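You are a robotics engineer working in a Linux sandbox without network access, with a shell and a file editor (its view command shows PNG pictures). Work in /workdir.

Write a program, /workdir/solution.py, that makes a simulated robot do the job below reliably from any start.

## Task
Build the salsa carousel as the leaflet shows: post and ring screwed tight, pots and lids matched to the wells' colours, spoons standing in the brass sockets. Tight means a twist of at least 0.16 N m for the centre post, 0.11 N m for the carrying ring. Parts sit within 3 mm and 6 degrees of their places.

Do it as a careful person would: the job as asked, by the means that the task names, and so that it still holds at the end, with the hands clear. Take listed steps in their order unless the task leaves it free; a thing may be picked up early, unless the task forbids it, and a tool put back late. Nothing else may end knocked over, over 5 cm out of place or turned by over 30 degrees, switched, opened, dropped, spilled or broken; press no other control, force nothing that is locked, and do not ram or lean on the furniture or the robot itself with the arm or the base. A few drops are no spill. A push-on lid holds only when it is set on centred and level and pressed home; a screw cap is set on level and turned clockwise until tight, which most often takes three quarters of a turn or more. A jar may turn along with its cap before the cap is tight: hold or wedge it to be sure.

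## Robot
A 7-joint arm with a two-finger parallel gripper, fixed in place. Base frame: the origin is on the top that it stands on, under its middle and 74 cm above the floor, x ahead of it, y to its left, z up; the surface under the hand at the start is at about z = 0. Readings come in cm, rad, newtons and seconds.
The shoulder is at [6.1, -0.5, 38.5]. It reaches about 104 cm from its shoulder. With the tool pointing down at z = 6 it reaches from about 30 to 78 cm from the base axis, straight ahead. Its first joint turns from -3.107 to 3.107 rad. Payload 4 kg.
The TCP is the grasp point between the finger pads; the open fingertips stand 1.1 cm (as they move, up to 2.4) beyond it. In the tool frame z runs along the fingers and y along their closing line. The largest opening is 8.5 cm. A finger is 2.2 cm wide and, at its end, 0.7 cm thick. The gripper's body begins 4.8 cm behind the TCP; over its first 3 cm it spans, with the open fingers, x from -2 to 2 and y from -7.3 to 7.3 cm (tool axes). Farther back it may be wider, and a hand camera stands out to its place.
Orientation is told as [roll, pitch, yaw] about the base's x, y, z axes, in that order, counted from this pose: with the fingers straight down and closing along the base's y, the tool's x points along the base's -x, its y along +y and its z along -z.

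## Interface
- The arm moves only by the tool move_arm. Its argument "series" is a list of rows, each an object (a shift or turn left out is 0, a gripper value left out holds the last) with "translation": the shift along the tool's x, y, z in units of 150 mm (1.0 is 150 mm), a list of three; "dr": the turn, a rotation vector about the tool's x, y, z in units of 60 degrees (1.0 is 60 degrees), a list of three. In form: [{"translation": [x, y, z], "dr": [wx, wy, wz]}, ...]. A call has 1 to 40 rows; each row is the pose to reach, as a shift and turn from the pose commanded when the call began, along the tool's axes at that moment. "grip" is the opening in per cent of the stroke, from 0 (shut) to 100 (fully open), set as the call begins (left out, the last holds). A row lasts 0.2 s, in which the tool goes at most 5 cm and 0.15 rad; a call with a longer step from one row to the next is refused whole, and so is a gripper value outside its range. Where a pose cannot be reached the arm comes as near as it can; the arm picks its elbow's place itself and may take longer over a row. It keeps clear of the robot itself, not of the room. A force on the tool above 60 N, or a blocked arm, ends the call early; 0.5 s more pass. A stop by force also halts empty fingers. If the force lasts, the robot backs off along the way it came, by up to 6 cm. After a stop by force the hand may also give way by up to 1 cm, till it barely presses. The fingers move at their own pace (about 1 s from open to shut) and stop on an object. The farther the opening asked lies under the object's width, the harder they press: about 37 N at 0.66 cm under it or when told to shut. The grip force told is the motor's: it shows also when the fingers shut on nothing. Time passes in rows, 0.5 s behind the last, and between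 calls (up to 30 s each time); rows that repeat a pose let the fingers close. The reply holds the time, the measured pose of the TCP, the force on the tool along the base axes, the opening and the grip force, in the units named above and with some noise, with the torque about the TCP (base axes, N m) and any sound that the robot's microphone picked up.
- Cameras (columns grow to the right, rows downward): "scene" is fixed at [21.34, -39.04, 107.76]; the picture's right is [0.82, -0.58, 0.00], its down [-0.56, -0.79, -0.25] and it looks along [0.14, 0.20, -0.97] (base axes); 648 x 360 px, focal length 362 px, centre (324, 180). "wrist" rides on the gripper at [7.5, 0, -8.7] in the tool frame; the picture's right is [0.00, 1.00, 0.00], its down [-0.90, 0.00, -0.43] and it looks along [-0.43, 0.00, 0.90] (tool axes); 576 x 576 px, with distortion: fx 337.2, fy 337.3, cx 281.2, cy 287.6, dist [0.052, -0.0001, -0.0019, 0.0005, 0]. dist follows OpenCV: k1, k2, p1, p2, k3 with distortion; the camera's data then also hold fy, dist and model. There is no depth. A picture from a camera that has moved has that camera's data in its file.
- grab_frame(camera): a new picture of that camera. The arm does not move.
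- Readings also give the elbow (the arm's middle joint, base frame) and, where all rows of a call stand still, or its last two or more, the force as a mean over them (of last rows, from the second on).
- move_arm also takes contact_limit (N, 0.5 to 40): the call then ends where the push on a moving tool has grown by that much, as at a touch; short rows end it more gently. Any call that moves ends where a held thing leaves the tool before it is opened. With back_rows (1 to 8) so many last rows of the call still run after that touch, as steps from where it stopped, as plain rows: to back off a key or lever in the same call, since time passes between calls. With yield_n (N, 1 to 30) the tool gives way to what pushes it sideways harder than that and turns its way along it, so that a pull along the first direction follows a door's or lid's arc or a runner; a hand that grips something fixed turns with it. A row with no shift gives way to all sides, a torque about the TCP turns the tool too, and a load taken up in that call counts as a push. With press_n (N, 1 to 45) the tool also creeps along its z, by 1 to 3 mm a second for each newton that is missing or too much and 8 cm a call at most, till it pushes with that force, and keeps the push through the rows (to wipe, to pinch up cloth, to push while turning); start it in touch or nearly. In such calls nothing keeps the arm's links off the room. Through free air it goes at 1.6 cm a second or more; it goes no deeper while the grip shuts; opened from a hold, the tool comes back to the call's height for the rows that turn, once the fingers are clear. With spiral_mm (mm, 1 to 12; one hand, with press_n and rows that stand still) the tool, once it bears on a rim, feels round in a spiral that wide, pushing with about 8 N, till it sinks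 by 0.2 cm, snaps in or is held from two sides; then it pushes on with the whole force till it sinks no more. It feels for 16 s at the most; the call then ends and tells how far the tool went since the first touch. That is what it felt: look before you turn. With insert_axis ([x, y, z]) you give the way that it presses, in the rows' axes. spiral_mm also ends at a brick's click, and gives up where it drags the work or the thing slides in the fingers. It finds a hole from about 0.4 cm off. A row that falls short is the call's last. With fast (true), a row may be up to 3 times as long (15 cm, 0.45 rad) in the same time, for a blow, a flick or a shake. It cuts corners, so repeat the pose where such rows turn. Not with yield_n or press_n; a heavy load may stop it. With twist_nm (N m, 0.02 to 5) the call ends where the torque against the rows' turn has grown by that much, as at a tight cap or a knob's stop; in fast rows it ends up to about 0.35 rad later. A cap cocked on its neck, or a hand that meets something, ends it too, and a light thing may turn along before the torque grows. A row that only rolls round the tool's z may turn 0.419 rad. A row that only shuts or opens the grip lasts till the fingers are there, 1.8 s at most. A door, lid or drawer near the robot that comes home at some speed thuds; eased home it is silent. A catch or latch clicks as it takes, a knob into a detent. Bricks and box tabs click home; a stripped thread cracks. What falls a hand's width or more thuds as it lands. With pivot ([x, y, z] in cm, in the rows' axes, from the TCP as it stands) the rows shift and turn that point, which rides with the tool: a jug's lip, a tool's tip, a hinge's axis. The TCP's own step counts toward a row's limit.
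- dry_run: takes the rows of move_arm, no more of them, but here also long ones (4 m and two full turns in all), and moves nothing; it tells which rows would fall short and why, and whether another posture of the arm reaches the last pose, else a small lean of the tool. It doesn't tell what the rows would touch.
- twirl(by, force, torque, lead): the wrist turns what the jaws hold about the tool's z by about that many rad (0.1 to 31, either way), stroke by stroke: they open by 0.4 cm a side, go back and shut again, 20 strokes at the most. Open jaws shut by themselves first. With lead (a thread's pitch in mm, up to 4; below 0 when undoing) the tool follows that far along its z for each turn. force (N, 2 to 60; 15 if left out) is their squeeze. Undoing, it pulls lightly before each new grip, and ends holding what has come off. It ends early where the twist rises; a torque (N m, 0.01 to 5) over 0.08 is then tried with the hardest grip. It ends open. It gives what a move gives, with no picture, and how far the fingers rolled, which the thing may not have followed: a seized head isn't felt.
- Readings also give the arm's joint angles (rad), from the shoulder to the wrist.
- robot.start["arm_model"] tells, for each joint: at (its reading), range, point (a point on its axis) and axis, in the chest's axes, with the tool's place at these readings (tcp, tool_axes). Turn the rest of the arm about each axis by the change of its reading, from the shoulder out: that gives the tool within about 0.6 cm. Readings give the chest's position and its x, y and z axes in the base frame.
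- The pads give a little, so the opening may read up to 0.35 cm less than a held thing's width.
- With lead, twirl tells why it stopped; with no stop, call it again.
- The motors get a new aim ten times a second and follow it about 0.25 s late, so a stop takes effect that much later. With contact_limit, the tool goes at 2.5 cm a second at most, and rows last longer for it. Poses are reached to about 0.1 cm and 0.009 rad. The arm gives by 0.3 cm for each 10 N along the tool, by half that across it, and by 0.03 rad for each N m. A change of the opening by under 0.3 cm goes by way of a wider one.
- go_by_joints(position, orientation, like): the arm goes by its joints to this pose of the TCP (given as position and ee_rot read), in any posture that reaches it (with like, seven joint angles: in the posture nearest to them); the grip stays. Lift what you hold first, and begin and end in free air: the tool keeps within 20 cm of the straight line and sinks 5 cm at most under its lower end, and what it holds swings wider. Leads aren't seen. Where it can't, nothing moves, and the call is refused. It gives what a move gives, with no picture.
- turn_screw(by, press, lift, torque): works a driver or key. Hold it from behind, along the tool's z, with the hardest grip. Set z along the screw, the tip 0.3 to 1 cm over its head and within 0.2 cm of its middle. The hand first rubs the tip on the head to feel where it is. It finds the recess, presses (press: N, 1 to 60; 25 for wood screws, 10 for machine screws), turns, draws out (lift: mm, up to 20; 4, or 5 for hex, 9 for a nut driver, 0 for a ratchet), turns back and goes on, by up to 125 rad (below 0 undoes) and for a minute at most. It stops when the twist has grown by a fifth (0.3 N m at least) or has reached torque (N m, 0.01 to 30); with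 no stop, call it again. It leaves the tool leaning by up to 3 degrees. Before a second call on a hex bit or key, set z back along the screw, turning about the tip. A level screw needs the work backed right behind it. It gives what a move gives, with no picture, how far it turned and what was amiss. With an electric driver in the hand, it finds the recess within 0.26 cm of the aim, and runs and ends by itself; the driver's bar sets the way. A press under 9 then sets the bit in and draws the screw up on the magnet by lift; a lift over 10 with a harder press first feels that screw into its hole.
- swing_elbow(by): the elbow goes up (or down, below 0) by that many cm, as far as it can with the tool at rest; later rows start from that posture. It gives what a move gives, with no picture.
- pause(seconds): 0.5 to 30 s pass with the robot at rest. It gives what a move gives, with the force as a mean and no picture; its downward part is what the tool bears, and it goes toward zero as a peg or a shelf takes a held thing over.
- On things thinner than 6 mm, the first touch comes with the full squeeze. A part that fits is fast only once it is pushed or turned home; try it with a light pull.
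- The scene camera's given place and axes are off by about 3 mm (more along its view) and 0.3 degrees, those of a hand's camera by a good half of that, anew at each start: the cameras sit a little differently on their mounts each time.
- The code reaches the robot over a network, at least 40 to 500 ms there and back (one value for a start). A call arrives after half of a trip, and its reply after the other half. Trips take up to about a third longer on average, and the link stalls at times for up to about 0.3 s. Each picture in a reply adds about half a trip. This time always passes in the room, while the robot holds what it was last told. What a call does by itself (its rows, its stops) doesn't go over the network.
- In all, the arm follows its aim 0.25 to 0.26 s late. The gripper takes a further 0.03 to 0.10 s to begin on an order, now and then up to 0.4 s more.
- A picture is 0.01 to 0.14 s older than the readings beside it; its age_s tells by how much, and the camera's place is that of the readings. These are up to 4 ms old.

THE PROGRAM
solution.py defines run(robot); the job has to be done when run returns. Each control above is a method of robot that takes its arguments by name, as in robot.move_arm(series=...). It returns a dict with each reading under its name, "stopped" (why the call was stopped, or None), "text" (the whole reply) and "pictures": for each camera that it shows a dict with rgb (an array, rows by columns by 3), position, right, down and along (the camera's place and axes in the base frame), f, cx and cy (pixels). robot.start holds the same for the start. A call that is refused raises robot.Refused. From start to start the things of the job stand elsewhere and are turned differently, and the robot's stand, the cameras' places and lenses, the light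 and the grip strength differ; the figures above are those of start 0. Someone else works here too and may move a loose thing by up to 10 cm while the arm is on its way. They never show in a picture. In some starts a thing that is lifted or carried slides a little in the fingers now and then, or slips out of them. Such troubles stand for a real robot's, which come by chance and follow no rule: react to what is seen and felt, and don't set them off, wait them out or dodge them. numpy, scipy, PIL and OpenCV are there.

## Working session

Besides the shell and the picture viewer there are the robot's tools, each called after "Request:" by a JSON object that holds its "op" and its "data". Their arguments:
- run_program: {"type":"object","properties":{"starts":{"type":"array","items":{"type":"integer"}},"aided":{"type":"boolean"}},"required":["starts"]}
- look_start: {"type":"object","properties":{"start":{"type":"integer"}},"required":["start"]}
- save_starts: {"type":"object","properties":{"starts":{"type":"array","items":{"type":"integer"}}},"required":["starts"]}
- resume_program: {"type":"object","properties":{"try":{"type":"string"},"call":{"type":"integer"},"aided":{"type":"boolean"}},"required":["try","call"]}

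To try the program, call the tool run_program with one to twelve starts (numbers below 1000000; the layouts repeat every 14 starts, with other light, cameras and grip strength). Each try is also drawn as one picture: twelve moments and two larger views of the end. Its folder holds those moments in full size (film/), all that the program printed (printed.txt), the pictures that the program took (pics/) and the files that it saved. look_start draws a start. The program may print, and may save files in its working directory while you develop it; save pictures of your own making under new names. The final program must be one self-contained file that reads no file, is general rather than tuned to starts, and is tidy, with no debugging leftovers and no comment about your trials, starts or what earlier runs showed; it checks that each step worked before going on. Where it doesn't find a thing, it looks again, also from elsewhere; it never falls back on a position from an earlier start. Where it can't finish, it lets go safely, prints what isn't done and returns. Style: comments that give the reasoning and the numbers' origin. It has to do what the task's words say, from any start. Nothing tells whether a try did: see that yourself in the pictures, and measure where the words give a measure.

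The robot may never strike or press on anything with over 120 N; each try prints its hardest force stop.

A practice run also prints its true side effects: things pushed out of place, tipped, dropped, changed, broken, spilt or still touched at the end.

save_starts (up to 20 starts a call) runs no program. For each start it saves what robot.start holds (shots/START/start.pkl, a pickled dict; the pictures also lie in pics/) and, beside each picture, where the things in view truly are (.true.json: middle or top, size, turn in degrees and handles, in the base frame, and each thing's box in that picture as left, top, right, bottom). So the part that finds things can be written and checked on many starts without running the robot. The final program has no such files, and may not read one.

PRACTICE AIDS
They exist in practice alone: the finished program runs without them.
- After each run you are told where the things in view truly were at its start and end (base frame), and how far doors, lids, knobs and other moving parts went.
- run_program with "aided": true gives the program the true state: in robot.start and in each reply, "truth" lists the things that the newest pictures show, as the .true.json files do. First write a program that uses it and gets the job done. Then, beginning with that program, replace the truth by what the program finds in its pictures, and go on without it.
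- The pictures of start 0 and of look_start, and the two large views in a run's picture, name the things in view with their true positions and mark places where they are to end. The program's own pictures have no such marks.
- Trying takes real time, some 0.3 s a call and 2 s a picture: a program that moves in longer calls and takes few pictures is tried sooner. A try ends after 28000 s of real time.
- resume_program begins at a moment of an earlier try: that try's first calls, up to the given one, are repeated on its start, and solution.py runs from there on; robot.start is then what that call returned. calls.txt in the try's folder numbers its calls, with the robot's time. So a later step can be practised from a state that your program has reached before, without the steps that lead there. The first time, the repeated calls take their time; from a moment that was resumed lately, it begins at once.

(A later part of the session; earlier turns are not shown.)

```bash
cd /workdir; wc -l src/*.py; cat dev/mk.sh; cat src/a_base.py src/b_shape.py src/c_hand.py
```

```text
   81 src/a_base.py
  129 src/b_shape.py
   43 src/c_hand.py
   53 src/d_view.py
  137 src/e_fit.py
  134 src/f_parts.py
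   77 src/g_detect.py
  181 src/h_arm.py
  188 src/j_world.py
  238 src/k_job.py
   62 src/z_dev.py
 1323 total
#!/bin/bash
# dev build: core + harness (+ optional experiment file); "final" builds the core alone
cd /workdir/src
if [ "$1" = final ]; then cat [a-y]_*.py > ../solution.py; else cat [a-z]_*.py $1 > ../solution.py; fi
python -m py_compile ../solution.py && wc -l ../solution.py
import functools

import cv2
import numpy as np
from scipy.spatial.transform import Rotation

PI = np.pi
UP = np.array([0.0, 0.0, 1.0])
TOOL_DOWN = np.diag([-1.0, 1.0, -1.0])  # the tool's axes at roll = pitch = yaw = 0


# ---------------------------------------------------------------- poses

def rot(vector):
    return cv2.Rodrigues(np.asarray(vector, float))[0]


def rotvec(matrix):
    return Rotation.from_matrix(matrix).as_rotvec()


def rot_z(angle):
    return rot([0.0, 0.0, angle])


def wrap(angle):
    return (angle + PI) % (2 * PI) - PI


def unit(vector):
    return vector / np.maximum(np.linalg.norm(vector, axis=-1, keepdims=True), 1e-12)


def heading(vector):
    return np.arctan2(vector[1], vector[0])


def level(angle):
    return np.array([np.cos(angle), np.sin(angle), 0.0])


def swing(a, b):
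    """The shortest turn that takes direction a to direction b, as a rotation vector."""
    axis = np.cross(a, b)
    return unit(axis) * np.arctan2(np.linalg.norm(axis), a @ b)


class Pose:
    """A place p and axes R. a * b chains poses, a(points) maps points, a + v shifts in the base frame."""

    def __init__(self, p=(0, 0, 0), R=np.eye(3)):
        self.p, self.R = np.array(p, float), np.array(R, float)

    def __mul__(self, other):
        return Pose(self(other.p), self.R @ other.R)

    def __add__(self, shift):
        return Pose(self.p + shift, self.R)

    def __call__(self, points):
        return np.asarray(points, float) @ self.R.T + self.p

    def inv(self):
        return Pose(-self.R.T @ self.p, self.R.T)

    def nudged(self, twist):
        """Shifted by twist[:3] along its own axes and turned by twist[3:] about them."""
        return self * Pose(twist[:3], rot(twist[3:]))

    @property
    def yaw(self):
        return heading(self.R[:, 0])

    @property
    def tilt(self):
        return np.arccos(np.clip(self.R[2, 2], -1, 1))


def upright(x, y, z=0.0, yaw=0.0):
    return Pose((x, y, z), rot_z(yaw))


# ---------------------------------------------------------------- shapes

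MESH = 0.4  # cm between the points that stand for a surface


def circle(r, z, count=None):
    count = count or max(8, int(2 * PI * r / 0.25))
    a = (np.arange(count) + 0.5) * 2 * PI / count
    return np.c_[r * np.cos(a), r * np.sin(a), np.full(count, z)]


class Lathe:
    """A turned body. Its profile of (r, z) runs outward along the bottom, up, and inward over the top."""

    CELL = 0.02

    def __init__(self, profile, at=(0, 0, 0), axes=np.eye(3), crease=0.6):
        self.profile = np.array(profile, float)
        self.at, self.axes = np.array(at, float), np.array(axes, float)
        self.back = np.linalg.inv(self.axes)
        self.runs = np.roll(self.profile, -1, 0) - self.profile
        self.normals = unit(self.runs[:, ::-1] * [1, -1])
        bend = np.arctan2(self.runs[:, 1], self.runs[:, 0])
        self.sharp = wrap(bend - np.roll(bend, 1)) > crease
        self.low, high = self.profile[:, 1].min(), self.profile[:, 1].max()
        wide = self.profile[:, 0].max()
        self.middle = self.outward([0, 0, (self.low + high) / 2])
        self.reach = np.hypot(wide, (high - self.low) / 2) * np.linalg.norm(self.axes, 2)
        # The section, shrunk a little so that a ray that grazes the body counts as free.
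        section = np.zeros((int((high - self.low) / self.CELL) + 5, int(wide / self.CELL) + 3), np.uint8)
        cv2.fillPoly(section, [np.int32(np.round((self.profile - [0, self.low]) / self.CELL + [0, 2]))], 1)
        self.section = cv2.erode(section, np.ones((5, 5), np.uint8)).astype(bool)

    def outward(self, points):
        return np.asarray(points, float) @ self.axes.T + self.at

    def holds(self, points):
        q = (points - self.at) @ self.back.T
        row = np.clip((q[..., 2] - self.low) / self.CELL + 2.5, 0, self.section.shape[0] - 1)
        col = np.minimum(np.hypot(q[..., 0], q[..., 1]) / self.CELL + 0.5, self.section.shape[1] - 1)
        return self.section[row.astype(int), col.astype(int)]

    def edges(self, eye):
        """Points on the creases and on the outline as seen from eye, and the edges' directions there."""
        eye = self.back @ (eye - self.at)
        points, ways = [], []
        for k, ((r, z), (nr, nz)) in enumerate(zip(self.profile, self.normals)):
            if r > 0:
                ring = circle(r, z)
                out, rise = ring[:, :2] @ eye[:2] / r - r, eye[2] - z
                front, before = nr * out + nz * rise > 0, self.normals[k - 1] @ [out, rise + 0 * out] > 0
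                ring = ring[(front | before) if self.sharp[k] else (front != before)]
                points.append(ring)
                ways.append(np.cross(UP, ring))
            # A cone's outline lies at the two bearings where its normal is square to the line of sight.
            dr, dz = self.runs[k]
            if abs(nr) > 1e-3 and r + r + dr > 0:
                cosine = (r - nz * (eye[2] - z) / nr) / max(np.hypot(*eye[:2]), 1e-6)
                count = int(np.ceil(np.hypot(dr, dz) / 0.25))
                for side in (1, -1) if abs(cosine) < 1 else ():
                    e = level(heading(eye) + side * np.arccos(cosine))
                    way = e * dr + UP * dz
                    points.append(e * r + UP * z + np.outer((np.arange(count) + 0.5) / count, way))
                    ways.append(np.tile(way, (count, 1)))
        return self.outward(np.vstack(points)), unit(np.vstack(ways) @ self.axes.T)

    def skin(self):
        """Points all over the surface."""
        return self.outward(np.vstack([circle(*(start + t * run), max(4, int(2 * PI * (start + t * run)[0] / MESH)))
                                       for start, run in zip(self.profile, self.runs)
                                       for t in np.arange(0, 1, 1 / np.ceil(np.linalg.norm(run) / MESH + 1e-6))]))


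class Mark(Lathe):
    """A painted circle or the mouth of a recess: an edge without a body."""

    def __init__(self, r, z, at=(0, 0, 0)):
        super().__init__([(r, z - 0.01), (r, z), (r - 0.01, z)], at)
        self.sharp = np.array([False, True, False])

    def edges(self, eye):
        ring = circle(*self.profile[1])
        return self.outward(ring), unit(np.cross(UP, ring))


class Box:
    def __init__(self, low, high):
        low, high = np.array(low, float), np.array(high, float)
        self.middle, self.half = (low + high) / 2, (high - low) / 2
        self.reach = np.linalg.norm(self.half)

    def holds(self, points):
        return np.all(np.abs(points - self.middle) < self.half - 0.04, -1)

    def edges(self, eye):
        points, ways = [], []
        for k in range(3):
            along = np.arange(0.12 - self.half[k], self.half[k], 0.25)
            for signs in ((0, 1, 1), (0, 1, -1), (0, -1, 1), (0, -1, -1)):
                points.append(self.middle + np.roll(signs, k) * self.half + np.outer(along, np.eye(3)[k]))
                ways.append(np.tile(np.eye(3)[k], (len(along), 1)))
        return np.vstack(points), np.vstack(ways)

    def skin(self):
        grid = np.stack(np.meshgrid(*[np.linspace(-h, h, int(2 * h / MESH) + 2) for h in self.half]), -1)
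        grid = grid.reshape(-1, 3)
        return self.middle + grid[np.any(np.abs(grid) > self.half - 1e-6, 1)]


def hidden(points, eye, things):
    """Which points lie behind one of the (bodies, pose) things, by walking along the lines of sight."""
    result = np.zeros(len(points), bool)
    for bodies, pose in things:
        local = pose.inv()
        start = local(points)
        rays = unit(local(eye) - start)
        for body in bodies:
            if isinstance(body, Mark):
                continue
            ahead = np.sum((body.middle - start) * rays, 1)
            chord2 = body.reach ** 2 - np.sum((body.middle - start) ** 2, 1) + ahead ** 2
            chord = np.sqrt(np.maximum(chord2, 0))
            near = np.flatnonzero((chord2 > 0) & (ahead + chord > 0) & ~result)
            if len(near):
                steps = np.maximum(ahead - chord, 0.1)[near, None] + np.arange(0, 2 * body.reach, 0.16)
                result[near] = body.holds(start[near, None] + steps[..., None] * rays[near, None]).any(1)
    return result


# ---------------------------------------------------------------- the hand

def fingertip(width):
    """How far the fingertips stand beyond the TCP: they swing on 5.7 cm links, from 2.4 shut to 1.1 open."""
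    return 2.4 - 5.7 + np.sqrt(5.7 ** 2 - max(width / 2 - 0.63, 0) ** 2)


def hand_prisms(width):
    """The gripper as convex (y, z) outlines, each with its half thickness along the tool's x."""
    y, tip = width / 2, fingertip(width)
    angle = np.arcsin(min((y - 0.57) / 5.75, 1)) + 0.1
    knuckle = np.array([3.06, -8.35]) + 3.17 * level(0.68 - angle)[:2]
    side = [([(y, tip), (y + 0.75, tip), (y + 1.4, tip - 2.2), (y + 1.4, tip - 3.75), (y, tip - 3.75)], 1.1),
            ([(y + 0.1, tip - 3.75), (y + 1.4, tip - 3.2), (y + 3.2, tip - 4.8), knuckle + (0.7, 0),
              (3.0, -9.0), (0.6, -7.7)], 1.95)]
    palm = np.array([(-3.7, -6.3), (3.7, -6.3), (3.7, -14), (-3.7, -14)]), 3.5
    return [(np.array(outline) * (s, 1), half) for outline, half in side for s in (1, -1)] + [palm]


def hand_corners(width):
    return [np.vstack([np.c_[np.full(len(outline), x), outline] for x in (-half, half)])
            for outline, half in hand_prisms(width)]


@functools.lru_cache(None)
def hand_skin(width):
    """Points on the fingers, the palm, the last link and the camera, in the tool's axes."""
    points = []
    for outline, half in hand_prisms(width)[:-1]:
        for a, b in zip(outline, np.roll(outline, -1, 0)):
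            yz = np.linspace(a, b, int(np.linalg.norm(b - a) / 0.6) + 2)
            points += [np.c_[np.full(len(yz), x), yz] for x in np.linspace(-half, half, int(half / 0.3) + 2)]
    points += [circle(r, z, 24) for r, z in ((0.8, -6.3), (1.8, -6.3), (2.8, -6.3), (3.6, -6.6), (3.8, -8), (3.8, -10))]
    points += [circle(4.6, z, 24) for z in range(-14, -34, -3)]
    points.append(Box((3, -4.6, -12), (10, 4.6, -7.5)).skin()[::5])
    return np.vstack(points)


def hand_axes(yaw, pitch=0.0):
    """Fingers down, closing across yaw; the camera stands out against yaw. Pitch leans the hand toward yaw."""
    return rot_z(yaw) @ rot([0, pitch, 0]) @ TOOL_DOWN
```

```bash
cd /workdir; cat src/d_view.py src/e_fit.py
```

```text
# ---------------------------------------------------------------- pictures

def sample(image, uv):
    flat = np.float32(uv).reshape(-1, 2)
    padded = np.zeros((-(-len(flat) // 1024) * 1024, 2), np.float32)  # remap takes no maps over 32767 long
    padded[:len(flat)] = flat
    found = cv2.remap(image, padded.reshape(-1, 1024, 2), None, cv2.INTER_LINEAR, borderMode=cv2.BORDER_CONSTANT)
    return found.reshape((-1,) + image.shape[2:])[:len(flat)].reshape(uv.shape[:-1] + image.shape[2:])


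def camera_of(picture):
    u, _, vt = np.linalg.svd(np.array([picture['right'], picture['down'], picture['along']], float).T)
    return Pose(picture['position'], u @ vt)


class View:
    """A picture of the wrist camera. mount is the shared correction of the camera's given place."""

    def __init__(self, picture, tool, width, mount):
        self.given = camera_of(picture)
        self.tool, self.mount = tool, mount
        self.focal = np.array([picture['f'], picture.get('fy', picture['f'])])
        self.centre = np.array([picture['cx'], picture['cy']])
        self.lens = np.array(picture.get('dist', np.zeros(5)), float)
        self.rgb = np.asarray(picture['rgb'])
        self.soft = cv2.GaussianBlur(np.float32(self.rgb), (0, 0), 0.6)
        hand = np.zeros(self.rgb.shape[:2], np.uint8)
        for corners in hand_corners(width):
            corners[:, 2] = np.maximum(corners[:, 2], -8.0)  # the rest lies behind the camera
            uv = np.clip(self.project(tool(corners)), -3000, 3000)
            cv2.fillConvexPoly(hand, cv2.convexHull(np.int32(uv)), 1)
        hand[[0, -1]] = hand[:, [0, -1]] = 1
        self.free = np.float32(1 - cv2.dilate(hand, np.ones((9, 9), np.uint8)))

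    @property
    def camera(self):
        return self.given.nudged(self.mount)

    def project(self, points):
        q = self.camera.inv()(points)
        depth = np.maximum(q[..., 2], 1e-3)
        x, y = q[..., 0] / depth, q[..., 1] / depth
        r2 = np.minimum(x * x + y * y, 3.0)  # the lens model holds only as far as the picture's corners
        k1, k2, p1, p2, k3 = self.lens[:5]
        gain = 1 + r2 * (k1 + r2 * (k2 + r2 * k3))
        xc, yc = np.clip(x, -2, 2), np.clip(y, -2, 2)
        return self.centre + self.focal * np.stack([x * gain + 2 * p1 * xc * yc + p2 * (r2 + 2 * xc * xc),
                                                    y * gain + p1 * (r2 + 2 * yc * yc) + 2 * p2 * xc * yc], -1)

    def shows(self, points):
        return sample(self.free, self.project(points)) > 0.99


# ---------------------------------------------------------------- fitting shapes to edges

class Trace:
    """The edges that a shape at a pose should show in a view, and the picture's contrast across each of them."""

    STEP = 0.5   # pixels between samples across an edge
    FAINT = 0.012  # change of log brightness per pixel: about twice what wood grain gives

    def __init__(self, view, bodies, pose, others, span):
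        self.view = view
        eye = view.camera.p
        points, ways = map(np.vstack, zip(*[body.edges(pose.inv()(eye)) for body in bodies]))
        self.whole = len(points)
        keep = np.flatnonzero(view.shows(pose(points)))
        keep = keep[~hidden(pose(points[keep]), eye, [(bodies, pose)] + list(others))]
        self.points, ways = points[keep], ways[keep]
        self.uv = view.project(pose(self.points))
        along = view.project(pose(self.points + 0.05 * ways)) - self.uv
        # An edge that runs along the line of sight is short in the picture and counts for little.
        self.weight = np.minimum(np.linalg.norm(along, axis=1) * 5 / 3.0, 1)
        along = unit(along)
        self.normal = along[:, ::-1] * (1, -1)
        self.offsets = np.arange(-span - 1, span + 1.1, self.STEP)
        if not len(keep):
            self.contrast = np.zeros((0, len(self.offsets)))
            return
        line = self.uv[:, None] + self.offsets[:, None] * self.normal[:, None]
        strip = sum(sample(view.soft, line + t * along[:, None]) for t in (-1.2, 0, 1.2)) / 3
        self.contrast = np.linalg.norm(np.gradient(strip, self.STEP, axis=1), axis=2) / np.sqrt(3)
        # Taken as a share of the brightness there, an edge is as strong in the shade as in the light.
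        self.contrast *= (sample(view.free, line) > 0.99) / (strip.mean((1, 2))[:, None] + 30)

    def shift(self, pose):
        """How many pixels each edge point moves across its edge when the shape takes this pose."""
        return np.sum((self.view.project(pose(self.points)) - self.uv) * self.normal, 1)

    def support(self, shifts):
        """How much edge there is at these shifts; the last axis runs over the points."""
        c = self.contrast
        crest = c - 0.35 * (np.roll(c, 4, 1) + np.roll(c, -4, 1))  # favours sharp edges over shading
        worth = np.clip(crest, 0, None)
        worth = worth / (worth + 2 * self.FAINT) * self.weight[:, None]
        worth[:, [0, -1]] = 0
        index = np.clip(np.rint((shifts - self.offsets[0]) / self.STEP), 0, len(self.offsets) - 1).astype(int)
        return worth[np.arange(len(c)), index].sum(-1)

    def crests(self, around, within):
        """For each point the sub-pixel place of the best edge near the shift around, and the trust in it."""
        c = self.contrast
        peak = np.zeros_like(c)
        peak[:, 1:-1] = c[:, 1:-1] * (c[:, 1:-1] >= c[:, :-2]) * (c[:, 1:-1] > c[:, 2:]) * (c[:, :-2] * c[:, 2:] > 0)
        away = (self.offsets - np.reshape(around, (-1, 1))) / within
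        rank = np.sqrt(peak) * (peak > self.FAINT) * np.clip(1 - away ** 2 / 2, 0, None)
        rows, k = np.arange(len(c)), np.clip(rank.argmax(1), 1, c.shape[1] - 2)
        left, top, right = c[rows, k - 1], c[rows, k], c[rows, k + 1]
        place = self.offsets[k] + self.STEP * np.clip((left - right) / (2 * (left + right - 2 * top) - 1e-9), -1, 1)
        return place, (rank[rows, k] > 0) * top / (top + 2 * self.FAINT) * self.weight


def solve(residuals, count, prior, rounds=4):
    """Robust Gauss-Newton from zero. residuals(x) gives (pixels, trust); prior is the spread expected of x."""
    x = np.zeros(count)
    r, trust = residuals(x)
    jacobian = np.array([(residuals(step)[0] - r) / 1e-4 for step in np.eye(count) * 1e-4]).T
    for _ in range(rounds):
        left = r + jacobian @ x
        weight = trust / (1 + (left / 0.6) ** 2)
        x = -np.linalg.solve(jacobian.T * weight @ jacobian + np.diag(np.asarray(prior, float) ** -2.0),
                             jacobian.T * weight @ r)
    return x


def fit(views, bodies, pose, free, others=()):
    """Moves a shape onto the edges in the views.

    free lists the twists (see Pose.nudged) that the shape may move by, each as large as it is to be searched.
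    Returns the pose, the share of its visible edges that the pictures bear out, and how many points those are.
    """
    free = np.array(free, float).reshape(-1, 6)

    def slopes(trace):
        return np.array([trace.shift(pose.nudged(1e-3 * twist)) * 1e3 for twist in free])

    def traces(span):
        made = [Trace(view, bodies, pose, others, span) for view in views]
        return [trace for trace in made if len(trace.points) > 3]

    # Coarse: score a grid of moves against the contrast profiles, twice, the second time more finely.
    for scale in (1.0, 0.3):
        nearest = min(np.linalg.norm(view.camera.p - pose(bodies[0].middle)) for view in views)
        seen = traces(min(40.0, 3 + scale * 340 / nearest * np.abs(free[:, :3]).max(initial=0.5) * 1.3))
        if not seen:
            return pose, 0.0, 0
        ticks = np.linspace(-scale, scale, min(31, int(4000 ** (1 / len(free))) // 2 * 2 + 1))
        grid = np.stack(np.meshgrid(*[ticks] * len(free)), -1).reshape(-1, len(free))
        score = sum(trace.support(grid @ slopes(trace)) for trace in seen)
        pose = pose.nudged(grid[np.argmax(score * (1 - 0.03 * np.sum(grid ** 2, 1)))] @ free)
    for within in (2.0, 1.2):
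        seen = traces(3)
        if not seen:
            return pose, 0.0, 0
        found = [trace.crests(0, within) for trace in seen]
        place, trust = map(np.concatenate, zip(*found))

        def residuals(x):
            return np.concatenate([trace.shift(pose.nudged(x @ free)) for trace in seen]) - place, trust

        x = solve(residuals, len(free), np.ones(len(free)))
        left = residuals(x)[0]
        pose = pose.nudged(x @ free)
    weight = np.concatenate([trace.weight for trace in seen])
    good = weight * (trust > 0) * (np.abs(left) < 0.9)
    return pose, good.sum() / weight.sum(), good.sum()


def calibrate(views, things):
    """Corrects the camera's mount, shared by the views, together with the places of the (bodies, pose) things."""
    mount, poses = views[0].mount, [pose for _, pose in things]
    slide = np.eye(6)[[0, 1, 5]]
    for within in (4.0, 2.5, 1.5, 1.2):
        seen = [(k, Trace(view, things[k][0], poses[k], things[:k] + things[k + 1:], within + 2))
                for k in range(len(things)) for view in views]
        seen = [(k, trace) for k, trace in seen if len(trace.points) > 3]
        place, trust = map(np.concatenate, zip(*[trace.crests(0, within) for _, trace in seen]))
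        before = mount.copy()

        def residuals(x):
            mount[:] = before + x[:6]
            moved = [pose.nudged(step @ slide) for pose, step in zip(poses, x[6:].reshape(-1, 3))]
            return np.concatenate([trace.shift(moved[k]) for k, trace in seen]) - place, trust

        x = solve(residuals, 6 + 3 * len(things), [0.2] * 3 + [0.005] * 3 + [0.3, 0.3, 0.02] * len(things), 8)
        left = residuals(x)[0]
        poses = [pose.nudged(step @ slide) for pose, step in zip(poses, x[6:].reshape(-1, 3))]
    return poses, np.median(np.abs(left[trust > 0]))
```

```bash
cd /workdir; cat src/f_parts.py src/g_detect.py
```

```text
# ---------------------------------------------------------------- the kit

WOOD, DARK, WHITE, BROWN, RED, GREEN, YELLOW, CLAY, OPEN = (1 << k for k in range(9))
COLOURS = {'yellow': YELLOW, 'red': RED, 'green': GREEN}  # the order of the wells, anticlockwise
WELLS = [6.2 * level(k * 2 * PI / 3) for k in range(3)]   # in the turntable's axes, x toward the yellow well
SOCKETS = [7.4 * level((k + 0.5) * 2 * PI / 3) for k in range(3)]
ROUND = 24                                                 # a round part is tried at so many turns
LEANS = (0, -0.1, -0.2, -0.3, 0.15)                        # pitches of the hand that keep it off the post
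HOLES = [np.array([x, 0.0, 0.0]) for x in (-6, 0, 6)]     # in the spoon block


def rings(*sizes, count=12):
    return np.vstack([circle(r, z, count) for r, z in sizes])


def row_of(xs, ys, z):
    return np.array([(x, y, z) for x in xs for y in ys], float)


class Part:
    """A thing of the kit: origin in the middle of its underside, z up. Sizes are in cm, from close-up pictures.

    probes lists (paints, points): where the upright part shows one of these paints, or none of them if negative.
    alike is the number of turns about z that look the same. It is gripped at a height where it is girth wide,
    across the given yaws. depth is how far it goes down from first overlapping its seat till it is home.
    """

    def __init__(self, name, bodies, probes, alike=ROUND, height=0.0, girth=0.0, yaws=(0,), pitches=(0,), depth=0.0):
        self.name, self.bodies, self.probes, self.alike = name, bodies, probes, alike
        self.girth, self.depth = girth, depth
        self.grips = [Pose((0, 0, height), hand_axes(yaw, pitch)) for yaw in yaws for pitch in pitches]
        self.skin = np.vstack([body.skin() for body in bodies if not isinstance(body, Mark)])
        self.radius = np.hypot(self.skin[:, 0], self.skin[:, 1]).max()
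        self.base = self.offset = None  # what carries it (None: the table), and its pose on that
        self.done = False

    @property
    def pose(self):
        if self.base is None or self.offset is None:
            return self.offset
        return self.base.pose and self.base.pose * self.offset

    def put(self, pose, base=None):
        self.base, self.offset = base, base.pose.inv() * pose if base else pose

    def spins(self):
        return [upright(0, 0, 0, k * 2 * PI / self.alike) for k in range(self.alike)]


def make_foot():
    disc = Lathe([(0, 0), (7.8, 0), (7.98, 0.4), (7.98, 1.15), (7.7, 1.35), (0, 1.8)], crease=PI)
    spindle = Lathe([(0, 1.5), (0.6, 1.5), (0.6, 6.53), (0.39, 6.63), (0.39, 7.7), (0.3, 7.8), (0, 7.8)], crease=1)
    return Part('foot', [disc, spindle], [(DARK, rings((4, 1.6), (7.3, 1.4))), (-DARK, rings((9, 0.5), count=24))])


def make_bearing():
    body = Lathe([(0.65, 0), (2.32, 0), (2.37, 0.05), (2.37, 0.95), (2.32, 1), (0.65, 1)], crease=1)
    return Part('bearing ring', [body], [(YELLOW, rings((1.2, 1), (1.9, 1))), (-YELLOW, rings((3, 0.5))),
                                         (-YELLOW, rings((0.15, 1), count=4))],
                height=2.4, girth=4.7, depth=6.0)


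def make_turntable():
    bodies = [Lathe([(0.65, 0), (9.7, 0), (9.81, 0.15), (9.81, 1.38), (9.7, 1.48), (0.65, 1.48)], crease=1.2),
              Lathe([(0.63, 1.2), (1.77, 1.2), (1.77, 3.61), (0.63, 3.61)])]
    bodies += [Mark(r, 1.48, well) for well in WELLS for r in (3.2, 2.51)]
    bodies += [Lathe([(0.56, 1.2), (0.89, 1.2), (0.89, 3.86), (0.56, 3.86)], socket) for socket in SOCKETS]
    probes = [(BROWN, rings((1.2, 3.6), (9.4, 1.4))), (-BROWN, rings((11, 0.7), count=18))]
    probes += [(paint, rings((2.8, 1.5), (1.2, 1.2), count=6) + well) for paint, well in zip(COLOURS.values(), WELLS)]
    return Part('turntable', bodies, probes, 1, 4.2, 3.5, np.arange(24) * PI / 12, depth=5.0)


def make_post():
    wood = Lathe([(0, 0), (1.48, 0), (1.5, 1.69), (1.08, 2.42), (1.08, 3.63), (1.39, 5.1), (1.4, 7.62), (1.09, 8.57),
                  (0, 8.57)])
    stud = Lathe([(0, 8.3), (0.29, 8.3), (0.29, 9.42), (0.22, 9.54), (0, 9.54)], crease=PI)
    return Part('centre post', [wood, stud], [(WHITE, rings((0.08, 9.3), count=3)),
                                              (WOOD, rings((0.9, 8), (0.9, 5), (1, 1), count=6)),
                                              (WOOD, rings((2.5, 0)))],
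                height=7.2, girth=2.8, depth=0.8)


def make_ring():
    base = Lathe([(0, 0), (1.08, 0), (1.08, 1.23), (0.35, 1.8), (0, 1.8)])
    on_edge = rot([PI / 2, 0, 0])  # the loop stands in the part's xz plane
    loop = Lathe(circle(0.29, 0, 12)[:, :2] + (1.68, 0), (0, 0, 3.36), on_edge)
    return Part('carrying ring', [base, loop],
                [(YELLOW, rings((0.5, 1.2), count=6)), (YELLOW, circle(1.68, 0, 12) @ on_edge.T + 3.36 * UP),
                 (WOOD, rings((2.0, 0), (2.8, 0)))], 2, 4.2, 0.6, depth=0.65)


def make_pot(colour):
    body = Lathe([(0, 0), (2.28, 0), (2.28, 0.65), (2.9, 1.9), (3.0, 2.5), (2.93, 4.4), (2.99, 5.26), (2.64, 5.26),
                  (2.64, 2.8), (1.8, 0.8), (0, 0.8)], crease=1.7)
    return Part(colour + ' pot', [body, Mark(2.64, 5.26), Mark(2.99, 3.29), Mark(2.96, 4.07)],
                [(CLAY, rings((1, 5.2), (2.1, 5.2), count=8)), (-CLAY, rings((3.4, 5.2))),
                 (COLOURS[colour], rings((2.87, 5.2), count=24))], height=4.6, girth=5.9, pitches=LEANS, depth=0.7)


def make_lid(colour):
    body = Lathe([(0, 0), (2.4, 0), (2.4, 0.69), (2.98, 0.69), (2.98, 0.99), (0.7, 1.76), (0.65, 2.2), (0.88, 2.37),
                  (0.88, 3.26), (0.7, 3.42), (0, 3.42)], crease=1.4)
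    paint = COLOURS[colour]
    return Part(colour + ' lid', [body], [(paint, rings((1.6, 1.5), (2.6, 1.1))), (WOOD, rings((3.8, 0.6))),
                                          (paint, rings((0.2, 1.7), (0.3, 3.2), count=4))],
                height=4.2, girth=1.75, pitches=LEANS, depth=0.7)


def make_block():
    bodies = [Box((-8, -1.8, 0), (8, 1.8, 3))] + [Mark(0.55, 3, hole) for hole in HOLES]
    along = np.linspace(-7.3, 7.3, 9)
    return Part('spoon block', bodies, [(BROWN, row_of(along, (-1.2, 1.2), 3)), (WOOD, row_of(along, (-3.8, 3.8), 1)),
                                        (WOOD, row_of((-10, 10), (-1.5, 0, 1.5), 1))], 2)


def make_spoon(number):
    """The bowl is hollow toward the part's x."""
    handle = Lathe([(0, 0), (0.5, 0), (0.5, 7.58), (0, 7.58)])
    bowl = Lathe([(0, -0.77), (0.56, -0.77), (1.14, -0.5), (1.4, 0), (0, 0)], (0.385, 0, 9.46),
                 [(0, 0, 1), (1, 0, 0), (0, 1.27, 0)], crease=1)
    return Part('spoon %d' % number, [handle, bowl], [], 1, 10.8, 0.77, (PI / 2, -PI / 2), depth=2.45)


def make_leaflet():
    """An A3 page on a stand; the origin is in the middle of its foot and it leans back toward y by 27 degrees."""
    along = np.linspace(-20.3, 20.3, 15)
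    margins = np.vstack([row_of((-20.6, 20.6), (0.51 * z,), z) for z in (2, 4, 6, 8)])
    page = Part('leaflet', [Box((-21, 0, 0), (21, 19.3, 0.5))],
                [(WHITE, row_of(along, (0.25,), 0.5)), (WOOD, row_of(along, (-1.2,), 0)), (WHITE, margins),
                 (-WHITE, row_of((-22.5, 22.5), (0, 0.5, 1), 0.3))], 1)
    page.skin[:, 2] = np.minimum(page.skin[:, 1] / 0.47 + 1, 27)
    return page


# ---------------------------------------------------------------- finding things by their colours

def tints(view):
    """Red and blue against green, and brightness, all as logarithms."""
    log = np.log(view.soft + 4)
    return log[..., 0] - log[..., 1], log[..., 2] - log[..., 1], log[..., 1]


def table_tint(views):
    """The commonest warm tint in views of the table: the reference that takes out the light's colour cast."""
    u, v = np.concatenate([np.array(tints(view)[:2])[:, view.free > 0][:, ::7] for view in views], 1)
    counts, us, vs = np.histogram2d(u, v, (np.arange(0.04, 0.4, 0.01), np.arange(-0.6, -0.1, 0.01)))
    i, j = np.unravel_index(cv2.GaussianBlur(counts, (0, 0), 1.5).argmax(), counts.shape)
    return us[i] + 0.005, vs[j] + 0.005


def paint_map(view, table):
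    """For each pixel the paints that it may be. The bounds lie midway between the kit's colours and the table's."""
    u, v, light = tints(view)
    u, v = u - table[0], v - table[1]
    bare = (np.abs(u) < 0.05) & (np.abs(v) < 0.07) & (view.free > 0)
    light = light - (np.percentile(light[bare], 60) if bare.sum() > 500 else np.log(160))
    grey = (u < -0.05) & (u > -0.28) & (v > 0.13)
    paints = (WOOD * ((np.abs(u) < 0.09) & (v > -0.24) & (v < 0.12) & (light > -0.55))
              + DARK * (grey & (light < -0.45)) + WHITE * (grey & (light > -0.55))
              + BROWN * ((u > 0) & (u < 0.28) & (v > -0.2) & (v < 0.22) & (light < -0.38))
              + RED * ((u > 0.22) & (v > -0.05) & (light > -1.3)) + GREEN * (u < -0.25)
              + YELLOW * ((v < -0.26) & (u > -0.1) & (u < 0.27) & (light > -0.8))
              + CLAY * ((u > 0.25) & (v < 0.08) & (light < -0.75)))
    return np.uint16((paints + OPEN) * (view.free > 0))


def paints_at(view, points):
    uv = np.clip(np.rint(view.project(points)), 0, np.array(view.paints.shape[::-1]) - 1).astype(int)
    return view.paints[uv[..., 1], uv[..., 0]]


def likeness(views, probes, places, axes):
    """How well the colours suit a part at each of the places: the geometric mean of its probes' shares of hits."""
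    result = np.ones(len(places))
    for paint, points in probes:
        alive = np.flatnonzero(result > 0)
        spots = places[alive, None] + points @ axes.T
        hits, seen = np.zeros(len(alive)), np.zeros(len(alive))
        for view in views:
            paints = paints_at(view, spots)
            seen += (paints > 0).sum(1)
            hits += ((paints > 0) & ((paints & abs(paint) > 0) == (paint > 0))).sum(1)
        # One view can be fooled by what lies behind, so hits count fully only if a second one has some too.
        share = hits / np.maximum(seen, min(1.5, 0.8 * len(views)) * len(points))
        result[alive] *= np.where(share > 0.12, share, 0)
    return result ** (1 / len(probes))


def candidates(views, part, places, most=6):
    """The best upright poses of a part at the places, by colour alone."""
    paint, points = part.probes[0]
    middle = points[np.argsort(np.hypot(points[:, 0], points[:, 1]))[:3]] * (0.5, 0.5, 1)
    places = places[np.any([paints_at(view, places[:, None] + middle) & paint for view in views], (0, 2))]
    count = 1 if part.alike == ROUND else int(2 * PI * max(part.radius, 3) / part.alike / 0.9)
    turns = [rot_z(k * 2 * PI / part.alike / count) for k in range(count)]
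    scores = np.array([likeness(views, part.probes, places, axes) for axes in turns])
    found, best = [], scores.max(0)
    while len(found) < most and best.size and best.max() > max([0.4] + [0.7 * score for score, _ in found]):
        k = best.argmax()
        found.append((best[k], Pose(places[k], turns[scores[:, k].argmax()])))
        best[np.linalg.norm(places - places[k], axis=1) < max(2, part.radius)] = 0
    return found


def twists(part_pose, frame, spans):
    """Moves of a part along and about the axes of frame, by spans (x, y, z, then the turns), in its own axes."""
    local = frame.inv() * part_pose
    moves = np.diag(np.array(spans, float))[np.flatnonzero(spans)]
    return np.c_[(moves[:, :3] + np.cross(moves[:, 3:], local.p)) @ local.R, moves[:, 3:] @ local.R]
```

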